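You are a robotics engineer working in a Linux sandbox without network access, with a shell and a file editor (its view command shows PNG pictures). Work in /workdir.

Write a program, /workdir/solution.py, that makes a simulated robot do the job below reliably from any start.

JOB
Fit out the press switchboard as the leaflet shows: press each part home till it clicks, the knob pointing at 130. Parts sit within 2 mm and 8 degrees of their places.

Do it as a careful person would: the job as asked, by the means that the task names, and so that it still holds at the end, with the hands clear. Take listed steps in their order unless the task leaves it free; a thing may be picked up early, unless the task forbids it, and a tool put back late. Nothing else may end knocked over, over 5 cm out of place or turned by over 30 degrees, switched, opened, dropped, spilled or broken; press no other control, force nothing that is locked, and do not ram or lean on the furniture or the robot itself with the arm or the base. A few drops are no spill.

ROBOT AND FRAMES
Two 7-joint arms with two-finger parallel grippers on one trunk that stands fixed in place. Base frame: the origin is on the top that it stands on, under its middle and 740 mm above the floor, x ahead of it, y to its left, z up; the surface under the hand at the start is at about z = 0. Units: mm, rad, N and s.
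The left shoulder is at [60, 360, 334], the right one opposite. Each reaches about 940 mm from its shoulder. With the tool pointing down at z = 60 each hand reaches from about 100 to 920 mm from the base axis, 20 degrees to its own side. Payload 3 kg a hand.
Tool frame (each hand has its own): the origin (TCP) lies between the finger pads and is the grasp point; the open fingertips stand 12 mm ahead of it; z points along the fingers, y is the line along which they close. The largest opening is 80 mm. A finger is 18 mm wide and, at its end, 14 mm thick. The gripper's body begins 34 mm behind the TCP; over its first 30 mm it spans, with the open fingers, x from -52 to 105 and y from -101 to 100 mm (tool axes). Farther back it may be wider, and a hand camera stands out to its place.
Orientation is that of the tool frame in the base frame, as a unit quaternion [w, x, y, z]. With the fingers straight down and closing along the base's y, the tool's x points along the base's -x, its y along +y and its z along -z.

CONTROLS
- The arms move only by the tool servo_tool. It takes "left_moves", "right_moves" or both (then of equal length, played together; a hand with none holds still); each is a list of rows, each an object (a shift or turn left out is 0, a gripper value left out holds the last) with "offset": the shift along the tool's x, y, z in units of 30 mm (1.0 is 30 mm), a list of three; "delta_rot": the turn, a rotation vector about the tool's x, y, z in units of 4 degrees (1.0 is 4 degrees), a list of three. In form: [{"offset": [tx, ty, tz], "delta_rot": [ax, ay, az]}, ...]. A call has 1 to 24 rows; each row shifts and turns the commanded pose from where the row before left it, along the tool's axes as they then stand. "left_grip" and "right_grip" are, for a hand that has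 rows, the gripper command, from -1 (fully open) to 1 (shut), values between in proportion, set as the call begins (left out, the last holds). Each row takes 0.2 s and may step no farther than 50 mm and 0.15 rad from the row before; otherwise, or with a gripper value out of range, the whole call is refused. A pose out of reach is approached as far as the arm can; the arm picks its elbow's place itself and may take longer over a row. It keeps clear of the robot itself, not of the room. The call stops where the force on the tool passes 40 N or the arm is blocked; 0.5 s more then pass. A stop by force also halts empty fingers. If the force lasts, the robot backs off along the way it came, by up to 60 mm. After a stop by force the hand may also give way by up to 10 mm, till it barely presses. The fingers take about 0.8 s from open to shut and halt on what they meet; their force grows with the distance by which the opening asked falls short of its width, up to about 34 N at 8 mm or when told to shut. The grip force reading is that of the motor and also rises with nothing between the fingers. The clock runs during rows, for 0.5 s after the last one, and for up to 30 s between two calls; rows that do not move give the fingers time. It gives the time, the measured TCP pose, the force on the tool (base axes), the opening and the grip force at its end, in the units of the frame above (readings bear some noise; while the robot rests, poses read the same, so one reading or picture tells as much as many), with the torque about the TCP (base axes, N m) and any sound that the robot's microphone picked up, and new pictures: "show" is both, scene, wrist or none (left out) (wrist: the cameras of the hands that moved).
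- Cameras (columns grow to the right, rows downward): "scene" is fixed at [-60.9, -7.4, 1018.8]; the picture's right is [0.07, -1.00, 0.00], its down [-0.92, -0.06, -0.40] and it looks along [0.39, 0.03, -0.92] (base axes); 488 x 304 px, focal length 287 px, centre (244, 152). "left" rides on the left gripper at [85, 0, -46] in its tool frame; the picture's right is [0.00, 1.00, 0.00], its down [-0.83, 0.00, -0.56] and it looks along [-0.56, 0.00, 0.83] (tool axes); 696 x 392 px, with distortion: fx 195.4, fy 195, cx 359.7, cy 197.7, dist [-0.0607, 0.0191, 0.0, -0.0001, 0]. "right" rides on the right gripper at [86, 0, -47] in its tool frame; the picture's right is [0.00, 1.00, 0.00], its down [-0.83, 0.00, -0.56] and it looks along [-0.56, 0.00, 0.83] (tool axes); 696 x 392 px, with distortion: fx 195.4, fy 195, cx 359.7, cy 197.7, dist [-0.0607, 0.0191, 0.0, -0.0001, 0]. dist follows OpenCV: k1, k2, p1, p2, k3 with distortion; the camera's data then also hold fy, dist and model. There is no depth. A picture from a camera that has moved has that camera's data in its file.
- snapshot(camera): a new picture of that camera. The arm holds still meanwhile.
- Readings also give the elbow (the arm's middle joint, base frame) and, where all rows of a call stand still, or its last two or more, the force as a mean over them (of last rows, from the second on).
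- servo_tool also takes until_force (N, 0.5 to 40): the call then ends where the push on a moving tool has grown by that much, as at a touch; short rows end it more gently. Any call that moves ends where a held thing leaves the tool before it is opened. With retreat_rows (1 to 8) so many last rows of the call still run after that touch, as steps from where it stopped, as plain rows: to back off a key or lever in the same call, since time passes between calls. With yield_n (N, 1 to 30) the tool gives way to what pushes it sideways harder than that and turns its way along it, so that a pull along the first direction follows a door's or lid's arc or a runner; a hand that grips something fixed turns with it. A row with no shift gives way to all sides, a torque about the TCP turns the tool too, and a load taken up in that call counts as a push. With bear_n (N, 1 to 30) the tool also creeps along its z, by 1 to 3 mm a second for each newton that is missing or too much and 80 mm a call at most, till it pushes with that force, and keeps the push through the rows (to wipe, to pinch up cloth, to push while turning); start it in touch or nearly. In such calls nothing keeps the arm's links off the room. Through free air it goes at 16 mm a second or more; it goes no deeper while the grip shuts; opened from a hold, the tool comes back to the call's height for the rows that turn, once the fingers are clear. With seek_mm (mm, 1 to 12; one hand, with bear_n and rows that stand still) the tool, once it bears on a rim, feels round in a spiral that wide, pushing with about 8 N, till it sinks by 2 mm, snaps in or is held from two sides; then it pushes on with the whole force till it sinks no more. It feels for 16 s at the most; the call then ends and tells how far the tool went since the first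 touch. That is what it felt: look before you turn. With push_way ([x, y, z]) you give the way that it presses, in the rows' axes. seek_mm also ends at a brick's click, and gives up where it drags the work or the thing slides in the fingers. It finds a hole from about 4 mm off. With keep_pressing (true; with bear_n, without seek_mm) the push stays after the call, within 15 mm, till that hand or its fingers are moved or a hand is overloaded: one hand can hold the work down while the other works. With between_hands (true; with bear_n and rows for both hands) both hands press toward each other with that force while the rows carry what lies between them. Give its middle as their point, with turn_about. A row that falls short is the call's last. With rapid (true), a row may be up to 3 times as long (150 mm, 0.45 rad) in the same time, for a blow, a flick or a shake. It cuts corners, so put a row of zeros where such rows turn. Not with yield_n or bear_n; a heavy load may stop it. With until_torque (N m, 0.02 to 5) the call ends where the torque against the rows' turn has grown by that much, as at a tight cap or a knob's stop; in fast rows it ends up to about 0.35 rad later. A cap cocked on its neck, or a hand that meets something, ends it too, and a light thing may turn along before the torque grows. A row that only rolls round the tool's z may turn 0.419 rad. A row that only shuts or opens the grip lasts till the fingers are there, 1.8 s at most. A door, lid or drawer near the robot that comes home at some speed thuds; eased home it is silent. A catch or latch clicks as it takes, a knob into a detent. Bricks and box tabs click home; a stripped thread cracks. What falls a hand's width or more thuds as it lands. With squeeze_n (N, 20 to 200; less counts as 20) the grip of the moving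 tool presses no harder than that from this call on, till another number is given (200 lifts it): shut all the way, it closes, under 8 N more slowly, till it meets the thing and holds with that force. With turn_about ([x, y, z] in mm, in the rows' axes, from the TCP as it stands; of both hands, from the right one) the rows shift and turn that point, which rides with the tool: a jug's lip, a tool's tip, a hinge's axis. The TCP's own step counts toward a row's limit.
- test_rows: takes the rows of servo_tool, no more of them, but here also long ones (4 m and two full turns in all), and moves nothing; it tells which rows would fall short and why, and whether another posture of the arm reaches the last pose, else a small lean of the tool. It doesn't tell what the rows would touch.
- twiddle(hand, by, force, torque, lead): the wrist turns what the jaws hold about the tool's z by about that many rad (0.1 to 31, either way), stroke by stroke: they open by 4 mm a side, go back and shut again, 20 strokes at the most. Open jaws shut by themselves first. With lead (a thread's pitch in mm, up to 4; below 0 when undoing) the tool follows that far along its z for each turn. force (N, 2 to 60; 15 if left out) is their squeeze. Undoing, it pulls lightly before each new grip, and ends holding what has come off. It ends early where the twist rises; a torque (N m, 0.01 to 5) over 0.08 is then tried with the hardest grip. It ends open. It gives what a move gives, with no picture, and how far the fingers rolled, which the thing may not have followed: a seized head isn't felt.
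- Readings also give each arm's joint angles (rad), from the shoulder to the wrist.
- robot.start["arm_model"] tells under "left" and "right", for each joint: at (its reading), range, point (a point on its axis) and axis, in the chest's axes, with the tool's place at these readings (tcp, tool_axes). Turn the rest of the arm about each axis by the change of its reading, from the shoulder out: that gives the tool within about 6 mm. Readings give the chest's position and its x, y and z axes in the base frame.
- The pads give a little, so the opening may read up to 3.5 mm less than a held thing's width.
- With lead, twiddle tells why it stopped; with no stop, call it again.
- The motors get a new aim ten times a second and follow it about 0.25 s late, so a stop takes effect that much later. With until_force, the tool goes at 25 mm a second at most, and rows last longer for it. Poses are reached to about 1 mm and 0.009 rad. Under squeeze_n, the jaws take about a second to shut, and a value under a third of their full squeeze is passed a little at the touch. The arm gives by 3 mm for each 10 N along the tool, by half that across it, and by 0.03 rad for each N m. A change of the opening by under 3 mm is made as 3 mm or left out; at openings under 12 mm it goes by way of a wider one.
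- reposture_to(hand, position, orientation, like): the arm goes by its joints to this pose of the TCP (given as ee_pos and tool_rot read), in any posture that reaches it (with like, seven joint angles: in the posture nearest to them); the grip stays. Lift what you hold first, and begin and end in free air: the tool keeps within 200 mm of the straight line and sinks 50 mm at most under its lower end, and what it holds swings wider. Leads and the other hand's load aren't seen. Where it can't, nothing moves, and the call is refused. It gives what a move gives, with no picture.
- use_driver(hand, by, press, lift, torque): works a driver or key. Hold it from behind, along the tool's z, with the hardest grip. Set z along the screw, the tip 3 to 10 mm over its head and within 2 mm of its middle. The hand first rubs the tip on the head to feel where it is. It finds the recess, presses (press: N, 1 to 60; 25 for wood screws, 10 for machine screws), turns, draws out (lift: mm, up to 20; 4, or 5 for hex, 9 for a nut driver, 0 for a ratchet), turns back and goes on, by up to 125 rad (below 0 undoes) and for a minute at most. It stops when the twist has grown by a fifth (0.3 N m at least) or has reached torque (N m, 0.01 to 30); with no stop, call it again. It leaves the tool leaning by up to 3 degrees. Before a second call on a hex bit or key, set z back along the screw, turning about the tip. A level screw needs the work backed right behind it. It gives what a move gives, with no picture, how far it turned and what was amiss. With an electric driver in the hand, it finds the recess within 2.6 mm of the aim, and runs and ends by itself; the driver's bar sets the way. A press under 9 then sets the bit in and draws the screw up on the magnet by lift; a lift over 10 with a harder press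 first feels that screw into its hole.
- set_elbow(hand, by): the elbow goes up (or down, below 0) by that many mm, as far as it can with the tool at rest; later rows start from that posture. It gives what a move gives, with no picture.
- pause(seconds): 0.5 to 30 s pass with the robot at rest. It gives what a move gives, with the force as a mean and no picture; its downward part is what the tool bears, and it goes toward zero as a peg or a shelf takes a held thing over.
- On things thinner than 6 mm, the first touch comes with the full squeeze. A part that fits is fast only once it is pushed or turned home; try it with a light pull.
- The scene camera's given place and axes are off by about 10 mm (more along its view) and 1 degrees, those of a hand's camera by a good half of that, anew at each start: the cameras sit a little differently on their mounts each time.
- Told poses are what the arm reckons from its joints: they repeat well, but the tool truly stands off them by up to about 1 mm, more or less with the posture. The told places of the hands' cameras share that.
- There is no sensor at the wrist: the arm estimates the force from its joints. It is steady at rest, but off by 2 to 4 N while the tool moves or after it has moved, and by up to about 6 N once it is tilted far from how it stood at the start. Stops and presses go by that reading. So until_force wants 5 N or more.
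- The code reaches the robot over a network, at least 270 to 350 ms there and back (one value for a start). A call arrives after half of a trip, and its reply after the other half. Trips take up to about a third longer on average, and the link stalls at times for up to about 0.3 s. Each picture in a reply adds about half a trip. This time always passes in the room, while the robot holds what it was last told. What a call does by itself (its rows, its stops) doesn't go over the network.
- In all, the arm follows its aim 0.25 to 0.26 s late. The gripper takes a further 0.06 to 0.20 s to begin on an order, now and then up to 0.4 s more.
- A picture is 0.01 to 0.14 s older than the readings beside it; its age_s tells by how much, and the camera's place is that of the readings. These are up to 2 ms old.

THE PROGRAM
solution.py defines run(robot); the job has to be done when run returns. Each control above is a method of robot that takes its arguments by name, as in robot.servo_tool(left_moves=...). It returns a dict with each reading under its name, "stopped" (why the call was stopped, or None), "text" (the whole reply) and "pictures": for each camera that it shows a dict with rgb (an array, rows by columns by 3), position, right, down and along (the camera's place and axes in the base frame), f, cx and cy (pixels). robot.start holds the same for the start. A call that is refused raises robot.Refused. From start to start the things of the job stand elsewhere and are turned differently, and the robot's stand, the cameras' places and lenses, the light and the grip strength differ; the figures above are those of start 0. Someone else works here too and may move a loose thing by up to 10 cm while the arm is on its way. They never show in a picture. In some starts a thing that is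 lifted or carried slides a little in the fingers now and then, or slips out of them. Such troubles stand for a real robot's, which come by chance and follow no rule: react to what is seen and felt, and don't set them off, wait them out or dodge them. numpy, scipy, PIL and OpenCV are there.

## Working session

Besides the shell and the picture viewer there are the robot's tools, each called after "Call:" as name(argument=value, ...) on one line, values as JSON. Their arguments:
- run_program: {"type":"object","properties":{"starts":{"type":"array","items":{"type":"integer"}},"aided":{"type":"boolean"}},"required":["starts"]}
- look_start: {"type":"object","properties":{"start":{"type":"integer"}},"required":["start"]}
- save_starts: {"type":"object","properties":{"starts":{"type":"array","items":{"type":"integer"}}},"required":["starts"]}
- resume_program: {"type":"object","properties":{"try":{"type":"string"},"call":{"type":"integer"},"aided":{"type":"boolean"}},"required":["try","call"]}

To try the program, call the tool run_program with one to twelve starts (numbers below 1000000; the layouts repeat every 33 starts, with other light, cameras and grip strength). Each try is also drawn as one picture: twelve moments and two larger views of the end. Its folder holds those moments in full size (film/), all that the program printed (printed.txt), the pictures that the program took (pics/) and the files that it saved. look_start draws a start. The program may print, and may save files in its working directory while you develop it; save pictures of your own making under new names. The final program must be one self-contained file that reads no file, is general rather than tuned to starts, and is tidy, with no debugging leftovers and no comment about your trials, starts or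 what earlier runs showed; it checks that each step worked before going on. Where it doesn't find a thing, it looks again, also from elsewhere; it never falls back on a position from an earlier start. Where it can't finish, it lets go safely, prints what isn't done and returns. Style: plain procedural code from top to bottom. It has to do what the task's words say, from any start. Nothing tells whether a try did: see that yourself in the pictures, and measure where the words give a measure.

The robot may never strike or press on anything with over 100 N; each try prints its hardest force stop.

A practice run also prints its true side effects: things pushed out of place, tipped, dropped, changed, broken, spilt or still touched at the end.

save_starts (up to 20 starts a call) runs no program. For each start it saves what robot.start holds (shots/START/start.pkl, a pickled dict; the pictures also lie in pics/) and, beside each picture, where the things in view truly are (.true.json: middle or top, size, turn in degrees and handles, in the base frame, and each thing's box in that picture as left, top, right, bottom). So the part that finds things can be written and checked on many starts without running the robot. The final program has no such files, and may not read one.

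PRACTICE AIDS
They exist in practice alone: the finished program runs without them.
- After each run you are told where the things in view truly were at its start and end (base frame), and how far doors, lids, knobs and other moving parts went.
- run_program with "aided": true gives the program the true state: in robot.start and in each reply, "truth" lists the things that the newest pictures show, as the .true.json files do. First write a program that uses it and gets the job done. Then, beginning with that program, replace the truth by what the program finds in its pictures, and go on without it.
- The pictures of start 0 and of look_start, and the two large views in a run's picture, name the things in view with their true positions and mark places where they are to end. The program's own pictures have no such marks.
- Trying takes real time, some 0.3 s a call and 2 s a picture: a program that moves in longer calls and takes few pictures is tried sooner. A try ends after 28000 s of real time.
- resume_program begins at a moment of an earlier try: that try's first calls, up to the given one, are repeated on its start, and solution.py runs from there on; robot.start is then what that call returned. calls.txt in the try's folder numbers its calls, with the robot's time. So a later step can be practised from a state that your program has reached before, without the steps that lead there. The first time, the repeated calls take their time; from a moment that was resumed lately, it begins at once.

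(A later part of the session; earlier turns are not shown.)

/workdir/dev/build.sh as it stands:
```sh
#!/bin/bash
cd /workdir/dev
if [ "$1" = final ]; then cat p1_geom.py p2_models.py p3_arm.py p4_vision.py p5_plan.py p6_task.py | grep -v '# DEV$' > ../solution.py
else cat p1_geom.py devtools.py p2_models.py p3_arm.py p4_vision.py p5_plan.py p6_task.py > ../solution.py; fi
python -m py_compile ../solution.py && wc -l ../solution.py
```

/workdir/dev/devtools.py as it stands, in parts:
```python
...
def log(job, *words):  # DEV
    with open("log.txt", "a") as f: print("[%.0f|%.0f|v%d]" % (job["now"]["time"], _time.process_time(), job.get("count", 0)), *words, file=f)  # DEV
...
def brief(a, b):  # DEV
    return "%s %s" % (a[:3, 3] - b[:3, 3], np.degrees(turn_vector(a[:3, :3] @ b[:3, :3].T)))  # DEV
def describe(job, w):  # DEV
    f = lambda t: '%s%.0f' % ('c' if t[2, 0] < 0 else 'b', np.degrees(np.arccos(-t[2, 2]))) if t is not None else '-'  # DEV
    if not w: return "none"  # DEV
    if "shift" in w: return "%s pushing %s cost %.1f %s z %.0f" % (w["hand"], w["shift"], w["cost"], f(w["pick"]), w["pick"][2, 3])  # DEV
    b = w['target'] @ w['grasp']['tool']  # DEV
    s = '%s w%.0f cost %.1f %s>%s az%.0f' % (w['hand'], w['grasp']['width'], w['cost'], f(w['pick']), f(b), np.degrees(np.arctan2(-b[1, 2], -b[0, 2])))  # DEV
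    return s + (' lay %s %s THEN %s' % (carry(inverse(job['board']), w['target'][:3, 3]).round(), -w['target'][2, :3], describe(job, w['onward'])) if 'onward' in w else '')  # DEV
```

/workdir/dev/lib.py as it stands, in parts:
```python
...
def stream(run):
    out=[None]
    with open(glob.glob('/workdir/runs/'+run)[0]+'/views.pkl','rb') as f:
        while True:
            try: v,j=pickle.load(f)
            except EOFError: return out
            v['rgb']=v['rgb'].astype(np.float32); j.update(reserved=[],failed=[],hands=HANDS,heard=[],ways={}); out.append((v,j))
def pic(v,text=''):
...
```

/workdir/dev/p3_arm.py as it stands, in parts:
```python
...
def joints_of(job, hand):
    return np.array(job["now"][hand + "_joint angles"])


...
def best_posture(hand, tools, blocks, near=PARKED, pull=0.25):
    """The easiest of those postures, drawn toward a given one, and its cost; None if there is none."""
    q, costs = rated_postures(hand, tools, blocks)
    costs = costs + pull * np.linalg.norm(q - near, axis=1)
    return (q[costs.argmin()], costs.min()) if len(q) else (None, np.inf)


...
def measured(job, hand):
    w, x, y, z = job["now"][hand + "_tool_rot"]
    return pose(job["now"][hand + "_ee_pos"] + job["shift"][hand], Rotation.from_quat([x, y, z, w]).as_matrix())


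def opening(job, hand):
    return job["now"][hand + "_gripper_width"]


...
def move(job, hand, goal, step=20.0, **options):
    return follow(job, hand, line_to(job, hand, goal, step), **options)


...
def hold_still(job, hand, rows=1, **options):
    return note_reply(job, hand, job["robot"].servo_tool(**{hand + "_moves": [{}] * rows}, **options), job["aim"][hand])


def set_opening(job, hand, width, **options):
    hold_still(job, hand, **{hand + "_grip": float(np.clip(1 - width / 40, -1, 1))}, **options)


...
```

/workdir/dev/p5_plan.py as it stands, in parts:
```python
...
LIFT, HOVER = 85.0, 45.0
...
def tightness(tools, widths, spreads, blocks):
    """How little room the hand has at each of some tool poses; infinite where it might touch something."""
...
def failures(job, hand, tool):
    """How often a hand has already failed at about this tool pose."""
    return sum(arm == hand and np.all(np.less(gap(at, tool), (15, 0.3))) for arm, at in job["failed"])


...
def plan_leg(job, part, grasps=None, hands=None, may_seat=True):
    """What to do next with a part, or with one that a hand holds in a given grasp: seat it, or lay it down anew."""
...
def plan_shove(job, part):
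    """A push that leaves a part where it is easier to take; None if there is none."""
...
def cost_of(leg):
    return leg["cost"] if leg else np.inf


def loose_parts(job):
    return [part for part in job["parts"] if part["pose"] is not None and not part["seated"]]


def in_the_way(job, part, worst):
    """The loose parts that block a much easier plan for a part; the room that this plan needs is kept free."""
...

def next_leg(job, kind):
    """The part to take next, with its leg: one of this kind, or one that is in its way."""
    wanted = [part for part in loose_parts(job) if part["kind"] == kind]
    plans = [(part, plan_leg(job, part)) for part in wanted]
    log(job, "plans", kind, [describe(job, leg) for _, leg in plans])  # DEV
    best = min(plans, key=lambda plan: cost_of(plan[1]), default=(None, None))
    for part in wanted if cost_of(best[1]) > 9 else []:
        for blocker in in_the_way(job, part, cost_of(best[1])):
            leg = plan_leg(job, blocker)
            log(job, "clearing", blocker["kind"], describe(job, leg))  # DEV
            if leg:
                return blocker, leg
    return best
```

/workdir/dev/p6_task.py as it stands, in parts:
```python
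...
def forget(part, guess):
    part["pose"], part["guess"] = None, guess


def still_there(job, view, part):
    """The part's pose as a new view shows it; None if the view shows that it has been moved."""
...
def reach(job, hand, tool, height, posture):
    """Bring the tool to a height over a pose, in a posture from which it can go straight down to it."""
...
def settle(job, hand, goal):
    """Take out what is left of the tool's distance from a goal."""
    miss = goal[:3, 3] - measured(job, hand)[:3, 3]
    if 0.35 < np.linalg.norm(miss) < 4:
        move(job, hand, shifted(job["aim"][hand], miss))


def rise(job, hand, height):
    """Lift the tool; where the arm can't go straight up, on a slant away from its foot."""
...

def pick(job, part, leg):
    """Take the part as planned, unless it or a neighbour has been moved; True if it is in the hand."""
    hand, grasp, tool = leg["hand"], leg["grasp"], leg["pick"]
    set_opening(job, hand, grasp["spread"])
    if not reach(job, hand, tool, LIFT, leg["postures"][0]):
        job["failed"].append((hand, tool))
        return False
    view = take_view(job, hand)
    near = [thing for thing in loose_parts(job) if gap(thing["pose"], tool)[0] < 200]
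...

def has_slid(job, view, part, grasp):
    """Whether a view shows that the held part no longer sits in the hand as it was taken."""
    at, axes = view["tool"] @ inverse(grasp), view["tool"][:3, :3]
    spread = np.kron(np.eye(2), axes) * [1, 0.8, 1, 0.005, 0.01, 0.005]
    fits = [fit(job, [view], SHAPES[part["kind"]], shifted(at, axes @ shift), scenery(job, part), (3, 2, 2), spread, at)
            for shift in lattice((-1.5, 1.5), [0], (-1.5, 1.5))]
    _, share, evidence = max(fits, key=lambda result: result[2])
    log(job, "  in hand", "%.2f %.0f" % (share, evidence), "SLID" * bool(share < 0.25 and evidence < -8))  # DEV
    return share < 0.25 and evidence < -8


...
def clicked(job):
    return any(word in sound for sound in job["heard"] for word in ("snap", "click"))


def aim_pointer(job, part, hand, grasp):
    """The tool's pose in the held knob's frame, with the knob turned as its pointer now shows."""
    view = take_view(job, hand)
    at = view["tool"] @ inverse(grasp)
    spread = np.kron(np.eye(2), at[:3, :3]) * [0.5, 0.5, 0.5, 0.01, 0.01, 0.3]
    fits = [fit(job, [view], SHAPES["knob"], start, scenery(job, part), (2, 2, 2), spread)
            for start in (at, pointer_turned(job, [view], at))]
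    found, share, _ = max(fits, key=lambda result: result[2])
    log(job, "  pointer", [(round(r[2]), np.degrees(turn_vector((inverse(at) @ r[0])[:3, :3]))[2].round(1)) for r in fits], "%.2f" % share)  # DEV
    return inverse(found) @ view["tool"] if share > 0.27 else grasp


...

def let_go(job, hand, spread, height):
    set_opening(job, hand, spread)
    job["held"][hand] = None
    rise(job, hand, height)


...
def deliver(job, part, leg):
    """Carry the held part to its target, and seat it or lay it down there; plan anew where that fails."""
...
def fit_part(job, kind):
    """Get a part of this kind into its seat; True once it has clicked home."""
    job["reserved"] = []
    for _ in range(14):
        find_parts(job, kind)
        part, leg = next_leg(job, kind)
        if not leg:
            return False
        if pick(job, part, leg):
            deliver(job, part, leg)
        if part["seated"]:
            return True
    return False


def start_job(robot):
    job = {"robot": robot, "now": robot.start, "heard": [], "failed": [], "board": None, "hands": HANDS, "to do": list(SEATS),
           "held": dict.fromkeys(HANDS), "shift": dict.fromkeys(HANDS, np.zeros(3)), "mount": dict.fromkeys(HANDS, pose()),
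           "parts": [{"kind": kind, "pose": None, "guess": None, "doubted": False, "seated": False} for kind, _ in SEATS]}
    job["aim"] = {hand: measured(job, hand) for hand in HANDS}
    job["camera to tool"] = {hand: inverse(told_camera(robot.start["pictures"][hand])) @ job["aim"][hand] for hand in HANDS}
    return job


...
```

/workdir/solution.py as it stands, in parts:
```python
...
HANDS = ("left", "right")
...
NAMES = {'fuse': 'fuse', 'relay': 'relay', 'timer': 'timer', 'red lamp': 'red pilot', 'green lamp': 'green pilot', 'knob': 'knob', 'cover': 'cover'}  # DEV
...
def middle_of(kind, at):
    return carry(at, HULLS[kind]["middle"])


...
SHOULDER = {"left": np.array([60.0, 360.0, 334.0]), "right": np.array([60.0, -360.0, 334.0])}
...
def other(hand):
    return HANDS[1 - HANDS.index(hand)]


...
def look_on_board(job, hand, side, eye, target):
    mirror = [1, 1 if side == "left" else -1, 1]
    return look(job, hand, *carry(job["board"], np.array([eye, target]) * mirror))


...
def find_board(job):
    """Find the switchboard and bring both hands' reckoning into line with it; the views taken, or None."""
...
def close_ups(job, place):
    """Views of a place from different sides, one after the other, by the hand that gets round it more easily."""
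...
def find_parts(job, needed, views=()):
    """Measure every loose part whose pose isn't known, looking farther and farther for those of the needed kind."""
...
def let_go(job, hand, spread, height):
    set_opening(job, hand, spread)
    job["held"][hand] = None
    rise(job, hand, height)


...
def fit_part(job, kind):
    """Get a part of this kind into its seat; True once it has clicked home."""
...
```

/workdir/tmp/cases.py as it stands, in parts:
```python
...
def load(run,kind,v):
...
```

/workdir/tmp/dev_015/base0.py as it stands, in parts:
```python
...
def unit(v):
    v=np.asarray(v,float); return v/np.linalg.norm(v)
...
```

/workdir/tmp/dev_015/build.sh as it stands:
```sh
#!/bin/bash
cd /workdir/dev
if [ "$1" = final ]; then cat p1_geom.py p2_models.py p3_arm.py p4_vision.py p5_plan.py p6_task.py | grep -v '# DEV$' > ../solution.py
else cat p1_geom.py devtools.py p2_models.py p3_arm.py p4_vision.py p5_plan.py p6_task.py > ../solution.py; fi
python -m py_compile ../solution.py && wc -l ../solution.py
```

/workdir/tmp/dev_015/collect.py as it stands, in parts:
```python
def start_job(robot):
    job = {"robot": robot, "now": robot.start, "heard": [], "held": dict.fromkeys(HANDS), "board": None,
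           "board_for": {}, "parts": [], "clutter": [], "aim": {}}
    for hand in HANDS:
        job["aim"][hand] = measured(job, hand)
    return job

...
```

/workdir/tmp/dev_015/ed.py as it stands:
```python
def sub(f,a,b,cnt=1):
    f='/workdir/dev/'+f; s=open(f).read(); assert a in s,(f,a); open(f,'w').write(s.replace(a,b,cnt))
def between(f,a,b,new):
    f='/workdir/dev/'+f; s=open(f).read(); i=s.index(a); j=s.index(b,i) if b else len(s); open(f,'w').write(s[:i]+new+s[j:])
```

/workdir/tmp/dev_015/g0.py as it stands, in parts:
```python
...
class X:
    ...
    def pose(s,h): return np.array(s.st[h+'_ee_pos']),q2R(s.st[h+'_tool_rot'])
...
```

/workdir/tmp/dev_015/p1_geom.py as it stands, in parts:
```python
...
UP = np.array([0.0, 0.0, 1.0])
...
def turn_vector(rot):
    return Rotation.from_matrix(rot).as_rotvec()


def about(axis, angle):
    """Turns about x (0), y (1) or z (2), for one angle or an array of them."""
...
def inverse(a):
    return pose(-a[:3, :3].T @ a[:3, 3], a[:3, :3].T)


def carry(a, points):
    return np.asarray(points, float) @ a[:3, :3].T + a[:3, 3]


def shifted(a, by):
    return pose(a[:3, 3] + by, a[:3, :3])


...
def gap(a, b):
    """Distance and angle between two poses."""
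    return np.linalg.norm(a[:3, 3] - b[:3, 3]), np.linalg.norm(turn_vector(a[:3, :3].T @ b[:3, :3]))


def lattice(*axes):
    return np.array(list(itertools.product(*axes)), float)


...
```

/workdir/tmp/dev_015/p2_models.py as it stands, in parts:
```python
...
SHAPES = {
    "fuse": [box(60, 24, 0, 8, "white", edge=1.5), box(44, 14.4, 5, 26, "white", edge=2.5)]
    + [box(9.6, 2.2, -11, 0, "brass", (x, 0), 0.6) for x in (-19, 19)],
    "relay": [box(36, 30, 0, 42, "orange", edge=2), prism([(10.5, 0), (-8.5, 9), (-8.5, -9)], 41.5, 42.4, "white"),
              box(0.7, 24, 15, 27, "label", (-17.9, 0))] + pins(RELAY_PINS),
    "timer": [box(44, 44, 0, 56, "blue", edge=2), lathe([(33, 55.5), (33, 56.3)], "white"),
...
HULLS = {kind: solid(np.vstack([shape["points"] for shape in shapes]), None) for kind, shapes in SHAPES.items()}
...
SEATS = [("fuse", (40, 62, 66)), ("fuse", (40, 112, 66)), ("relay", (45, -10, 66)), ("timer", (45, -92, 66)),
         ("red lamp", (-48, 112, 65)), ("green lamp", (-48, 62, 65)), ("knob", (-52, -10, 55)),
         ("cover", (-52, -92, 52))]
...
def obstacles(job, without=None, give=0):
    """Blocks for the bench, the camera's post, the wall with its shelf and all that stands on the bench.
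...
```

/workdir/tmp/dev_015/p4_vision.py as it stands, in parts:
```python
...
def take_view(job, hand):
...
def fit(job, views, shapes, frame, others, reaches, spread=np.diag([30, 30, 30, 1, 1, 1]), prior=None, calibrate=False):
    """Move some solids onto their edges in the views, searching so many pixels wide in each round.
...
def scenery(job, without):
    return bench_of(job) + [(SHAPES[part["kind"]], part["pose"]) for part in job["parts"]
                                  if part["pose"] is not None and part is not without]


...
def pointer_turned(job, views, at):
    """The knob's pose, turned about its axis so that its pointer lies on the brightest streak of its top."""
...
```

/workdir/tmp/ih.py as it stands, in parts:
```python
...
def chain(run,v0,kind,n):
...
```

```bash
cd /workdir/dev; export OMP_NUM_THREADS=1 OPENBLAS_NUM_THREADS=1; python - <<'E'
from ed import *
between('p6_task.py','def pick(job','def has_slid','''def nothing_moved(job, hand, part, place):
    """Look once more at a part and its neighbours; those that have been moved are forgotten."""
    view = take_view(job, hand)
    near = [thing for thing in loose_parts(job) if np.linalg.norm(thing["pose"][:3, 3] - place) < 200]
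    for thing, at in [(thing, still_there(job, view, thing)) for thing in near]:
        if at is None and not thing["doubted"]:
            forget(thing, thing["pose"])
        elif at is not None and thing is part:
            part["pose"] = at
        thing["doubted"] = at is None
    return all(thing["pose"] is not None for thing in near)


def grip(job, hand, tool, grasp):
    """Shut the jaws on a part and lift it; False, and the jaws open again, if it isn't between them or sticks."""
    settle(job, hand, tool)
    set_opening(job, hand, 0)
    log(job, "  gripped", opening(job, hand), grasp["width"], job["now"][hand + "_force"])  # DEV
    if abs(opening(job, hand) - grasp["width"]) < 3 + 0.12 * grasp["width"]:
        move(job, hand, shifted(tool, 14 * UP), 7, until_force=12)
        log(job, "  lifted", brief(measured(job, hand), tool), job["now"]["stopped"], job["now"][hand + "_force"])  # DEV
        if measured(job, hand)[2, 3] > tool[2, 3] + 10:
            job["held"][hand] = grasp["width"]
            return True
    set_opening(job, hand, grasp["spread"])
    return False


def shove(job, hand, tool, shift):
    """Push gently along a shift and draw back a little; False if the part wouldn't slide."""
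    move(job, hand, shifted(tool, shift), 5, until_force=8)
    log(job, "  shoved", brief(measured(job, hand), tool), job["now"]["stopped"], job["now"][hand + "_force"])  # DEV
    gone = gap(measured(job, hand), tool)[0]
    move(job, hand, shifted(job["aim"][hand], -min(gone, 6) * unit(shift)))
    return gone > 15


def begin_leg(job, part, leg):
    """Take or push a part as planned, unless it or a neighbour has been moved; the hand ends up in the air."""
    hand, tool, before, done = leg["hand"], leg["pick"], part["pose"], False
    set_opening(job, hand, leg["grasp"]["spread"] if "grasp" in leg else 0)
    if reach(job, hand, tool, LIFT, leg["postures"][0]):
        if not nothing_moved(job, hand, part, tool[:3, 3]):
            return
        tool = part["pose"] @ inverse(before) @ tool
        forget(part, part["pose"])
        if move(job, hand, shifted(tool, 40 * UP), until_force=15) or not job["now"]["stopped"]:
            move(job, hand, tool, 8, until_force=15)
        log(job, "  at pick", brief(measured(job, hand), tool), job["now"]["stopped"], job["now"][hand + "_force"])  # DEV
        if gap(measured(job, hand), tool)[0] < 3:
            done = grip(job, hand, tool, leg["grasp"]) if "grasp" in leg else shove(job, hand, tool, leg["shift"])
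        if done and "shift" in leg:
            forget(part, leg["target"])
        rise(job, hand, tool[2, 3] + LIFT - job["aim"][hand][2, 3])
    part["misses"] = 0 if done else part["misses"] + 1
    job["failed"] += [(hand, tool)] * (not done)


''')
between('p6_task.py','def aim_pointer','def let_go','''def knob_seen(job, hand, part, at, shifts):
    """The knob's pose near a given one, with its pointer as a new view shows it; None if it isn't made out."""
    view = take_view(job, hand)
    spread = np.kron(np.eye(2), at[:3, :3]) * [1, 1, 1, 0.02, 0.02, 0.3]
    body = max((fit(job, [view], SHAPES["knob"][:3], shifted(at, shift), scenery(job, part), (3, 2, 2), spread)
                for shift in shifts), key=lambda result: result[2])[0]
    fits = [fit(job, [view], SHAPES["knob"], start, scenery(job, part), (2, 2, 2), spread)
            for start in (at, pointer_turned(job, [view], at), pointer_turned(job, [view], body))]
    found, share, _ = max(fits, key=lambda result: result[2])
    log(job, "  pointer", [(round(r[2]), round(np.degrees(turn_vector((inverse(at) @ r[0])[:3, :3]))[2], 1)) for r in fits], brief(found, at), "%.2f" % share)  # DEV
    return found if share > 0.27 else None


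def aim_pointer(job, part, hand, grasp, above):
    """Turn the held knob till it is seen to lie as at a pose above its seat; the grasp is corrected."""
    for _ in range(3):
        tool = measured(job, hand)
        at = tool @ inverse(grasp["tool"])
        seen = knob_seen(job, hand, part, at, lattice((-4, 0, 4), [0], (-4, 0, 4)) @ tool[:3, :3].T)
        if seen is None:
            return
        grasp["tool"] = inverse(seen) @ tool
        move(job, hand, above @ grasp["tool"], 10, until_force=15)
        if gap(at, seen)[1] < 0.05:
            return


def feel_in(job, part, hand, grasp, target, width):
    """Feel the held part into its socket, searching so many mm wide; how far it then stands above its seat."""
    above = shifted(target, (19 if part["kind"] == "cover" else 14) * UP)
    move(job, hand, above @ grasp["tool"], 10, until_force=15)
    if part["kind"] == "knob":
        aim_pointer(job, part, hand, grasp, above)
    tool = target @ grasp["tool"]
    settle(job, hand, above @ grasp["tool"])
    log(job, "  at lead", brief(measured(job, hand), above @ grasp["tool"]), job["now"]["stopped"])  # DEV
    hold_still(job, hand, 10, bear_n=8 if part["kind"] == "knob" else 12, seek_mm=width, push_way=(-tool[2, :3]).tolist())
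    job["aim"][hand] = measured(job, hand)
    log(job, "  pushed", brief(measured(job, hand), tool), job["heard"], job["now"]["stopped"], job["now"]["text"][-330:].replace("\\n", " / "))  # DEV
    return (measured(job, hand)[:3, 3] - tool[:3, 3])[2]


def come_over(job, part):
    """Bring closed fingertips over a part that stands in its socket; the hand and its pose in touch, or None."""
    top = carry(part["pose"], [0, 0, HULLS[part["kind"]]["points"][:, 2].max() + 12])
    tools = np.array([pose(top, about(2, yaw) @ about(0, np.pi)) for yaw in np.arange(24) * np.pi / 12])
    blocks = obstacles(job, part)
    room = tightness(tools, 0, 0, blocks)
    ways = [(hand, tool, cost, *best_posture(hand, [shifted(tool, HOVER * UP), tool], blocks, joints_of(job, hand)))
            for hand in job["hands"] for tool, cost in zip(tools, room) if np.isfinite(cost)]
    ways = [way for way in ways if way[3] is not None]
    for _ in range(5 if ways else 0):
        hand, tool, _, joints, _ = min(ways, key=lambda way: way[2] + way[4] + 4 * failures(job, *way[:2]))
        set_opening(job, hand, 0)
        if reach(job, hand, tool, HOVER, joints):
            return hand, tool
        job["failed"].append((hand, tool))
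    return None


def press_home(job, part):
    """Press on the top of a part till it clicks, provided that it is felt there and, if the knob, points right."""
    hand, tool = come_over(job, part) or (None, None)
    if hand and part["kind"] == "knob":
        seen = knob_seen(job, hand, part, part["pose"], [2 * UP, 5 * UP])
        if seen is not None and abs(turn_vector((inverse(part["pose"]) @ seen)[:3, :3])[2]) > 0.075:
            return
    if hand:
        if move(job, hand, shifted(tool, 11 * UP), 10, until_force=15):
            move(job, hand, shifted(tool, -4 * UP), 1, until_force=6)
        log(job, "  touched", brief(measured(job, hand), tool), job["heard"], job["now"]["stopped"], job["now"][hand + "_force"])  # DEV
        for force in (18, 30):
            if not clicked(job) and -2 < (measured(job, hand) - tool)[2, 3] < 10:
                hold_still(job, hand, 8, bear_n=force)
                job["aim"][hand] = measured(job, hand)
        log(job, "  pressed", brief(measured(job, hand), tool), job["heard"], job["now"]["stopped"], job["now"][hand + "_force"])  # DEV
        rise(job, hand, HOVER + 20)


''')
sub('p6_task.py','''        if pick(job, part, leg):
            deliver(job, part, leg)
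''','''        begin_leg(job, part, leg)
        if job["held"][leg["hand"]]:
            deliver(job, part, leg)
''')
sub('p6_task.py','"doubted": False, "seated": False}','"doubted": False, "misses": 0, "seated": False}')
between('p5_plan.py','def next_leg(',None,'''def leg_or_shove(job, part, leg):
    """A push in place of a leg, where there is none or the part has been missed twice running."""
    return leg if leg and part["misses"] % 3 < 2 else plan_shove(job, part) or leg


def next_leg(job, kind):
    """The part to move next, with its leg: one of this kind, or one that is in its way."""
    wanted = [part for part in loose_parts(job) if part["kind"] == kind]
    plans = sorted(((part, plan_leg(job, part)) for part in wanted), key=lambda plan: cost_of(plan[1]) + 3 * plan[0]["misses"])
    log(job, "plans", kind, [describe(job, leg) for _, leg in plans])  # DEV
    least = min((cost_of(leg) for _, leg in plans), default=0)
    blockers = ((blocker, plan_leg(job, blocker)) for part in wanted if least > 9 for blocker in in_the_way(job, part, least))
    for part, leg in itertools.chain(blockers, plans):
        leg = leg_or_shove(job, part, leg)
        if part["kind"] != kind or (leg and "shift" in leg): log(job, "clearing", part["kind"], describe(job, leg))  # DEV
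        if leg:
            return part, leg
    return None, None
''')
sub('lib.py',"out.append((v,j))","[p.setdefault('misses',0) for p in j['parts']]; out.append((v,j))")
E
./build.sh; cd ..; cat > tmp/a.py <<'E'
import sys; sys.path.insert(0,'/workdir/dev')
from lib import *
# the knob that had slid (start 1) and an ordinary one, with the wider fit
for run,v in (('023_start1',72),('023_start7',107),('023_start7',65),('023_start26',78)):
    S=stream(run); view,job=S[v]; part=[p for p in job['parts'] if p['kind']=='knob'][0]
    NS['take_view']=lambda job,hand: view
    at=shifted(job['board']@pose(SEATS[6][1]),14*UP)
    knob_seen(job,view['hand'],part,at,lattice((-4,0,4),[0],(-4,0,4))@view['tool'][:3,:3].T)
E
python tmp/a.py | sed 's/np.float64//g'
```

```text
1939 ../solution.py
  pointer [(-36, (-8.8)), (-27, (-10.3)), (51, (-11.5))] [ 2.12  1.16 -0.16] [  1.15  -1.45 -11.55] 0.41
  pointer [(72, (-0.7)), (72, (-0.7)), (76, (-0.7))] [ 0.2   0.31 -2.19] [-0.08 -0.47 -0.74] 0.55
  pointer [(71, (0.1)), (71, (0.1)), (71, (0.2))] [ 1.69  0.08 -0.23] [-0.27  0.15  0.15] 0.53
  pointer [(71, (0.2)), (71, (0.2)), (72, (0.1))] [ 1.34  0.35 -0.44] [-0.23  0.04  0.14] 0.57
```

```bash
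cd /workdir; cat > tmp/drop.py <<'E'

class Dropped(Exception): pass
real_seat = seat_part
PANEL_VIEWS = [((-90, 70, 270), (-10, 50, 60)), ((-90, -70, 270), (-10, -50, 60)), ((80, 0, 280), (10, 0, 60))]
def seat_part(job, part, hand, grasp, seat):
    rng = job["rng"]
    if part["kind"] == "fuse" and job["skip"]:
        job["skip"] -= 1
        return real_seat(job, part, hand, grasp, seat)
    place = carry(job["board"], [rng.uniform(-60, 60), rng.uniform(-110, 120), rng.uniform(125, 150)])
    rise(job, hand, 20)
    move(job, hand, pose(place, job["aim"][hand][:3, :3]), 15, until_force=15)
    let_go(job, hand, 80, 30)
    part["pose"] = part["guess"] = None
    first = job["count"] + 1
    for ends in PANEL_VIEWS:
        look_on_board(job, hand, hand, *ends) or look_on_board(job, other(hand), hand, *ends)
    truth = job["robot"].snapshot(camera=hand)["truth"]
    spots = [np.array(t["middle"], float) for t in truth if NAMES[part["kind"]] in t["name"]]
    spots = [s for s in spots if all(np.linalg.norm(s - middle_of(p["kind"], p["pose"])) > 12 for p in job["parts"] if p["pose"] is not None)]
    second = job["count"] + 1
    if spots:
        list(itertools.islice(close_ups(job, spots[0] + rng.normal(0, 4, 3)), 4))
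        log(job, "DROP", part["kind"], first, second, job["count"], spots[0].tolist())
        part["pose"] = pose(spots[0] - HULLS[part["kind"]]["middle"]) if part["kind"] == "fuse" else None
        part["seated"] = True
    raise Dropped

def run(robot):
    job = start_job(robot)
    job["rng"] = np.random.default_rng(int(abs(robot.start["left_ee_pos"][0]) * 10))
    job["skip"] = job["rng"].integers(2)
    for hand in HANDS:
        x, y, _ = job["aim"][hand][:3, 3]
        if x > 420:
            move(job, hand, pose([420, y + 0.35 * (SHOULDER[hand][1] - y), 370], job["aim"][hand][:3, :3]), 30)
    find_parts(job, "fuse", find_board(job))
    try:
        while fit_part(job, "fuse"):
            job["to do"].pop(0)
    except Dropped:
        pass
    job["to do"] = SEATS[6:]
    try:
        fit_part(job, "knob")
    except Dropped:
        pass
E
dev/build.sh; cat tmp/drop.py >> solution.py; python - <<'E'
import json,glob
t=json.load(open(glob.glob('/workdir/shots/3/pics/*left*.true.json')[0]))
print(str(t)[:400])
E
grep -n "truth" dev/collect.py | head -4
```

```text
1939 ../solution.py
{'time_s': 0.0, 'things': [{'name': 'fuse carrier', 'centre': [270.0, 416.0, 24.0], 'size': [24.0, 60.0, 37.0], 'yaw': -119.0, 'tilt': 106, 'foot_top_z': [7.0, 40.0]}, {'name': 'fuse carrier', 'centre': [249.0, 276.0, 24.0], 'size': [24.0, 60.0, 37.0], 'yaw': 162.0, 'tilt': 106, 'foot_top_z': [7.0, 40.0]}, {'name': 'heater relay', 'centre': [475.0, 403.0, 27.0], 'size': [30.0, 36.0, 53.0], 'yaw': 
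12:    SHOTS.append(dict(hand=hand, tag=tag, pic=r["pictures"][hand], tool=measured(job, hand), width=opening(job, hand), truth=r["truth"]))
13:    return r["truth"]
24:    truth = look(job, "right", [300, -220, 450], [365, -220, 0], "first")
25:    b = [t for t in truth if t["name"] in ("press switchboard", "electrical parts board")][0]["centre"]
```

```bash
cd /workdir; sed -i 's/t\["middle"\]/t["centre"]/' tmp/drop.py; dev/build.sh; cat tmp/drop.py >> solution.py
```

```text
1939 ../solution.py
```

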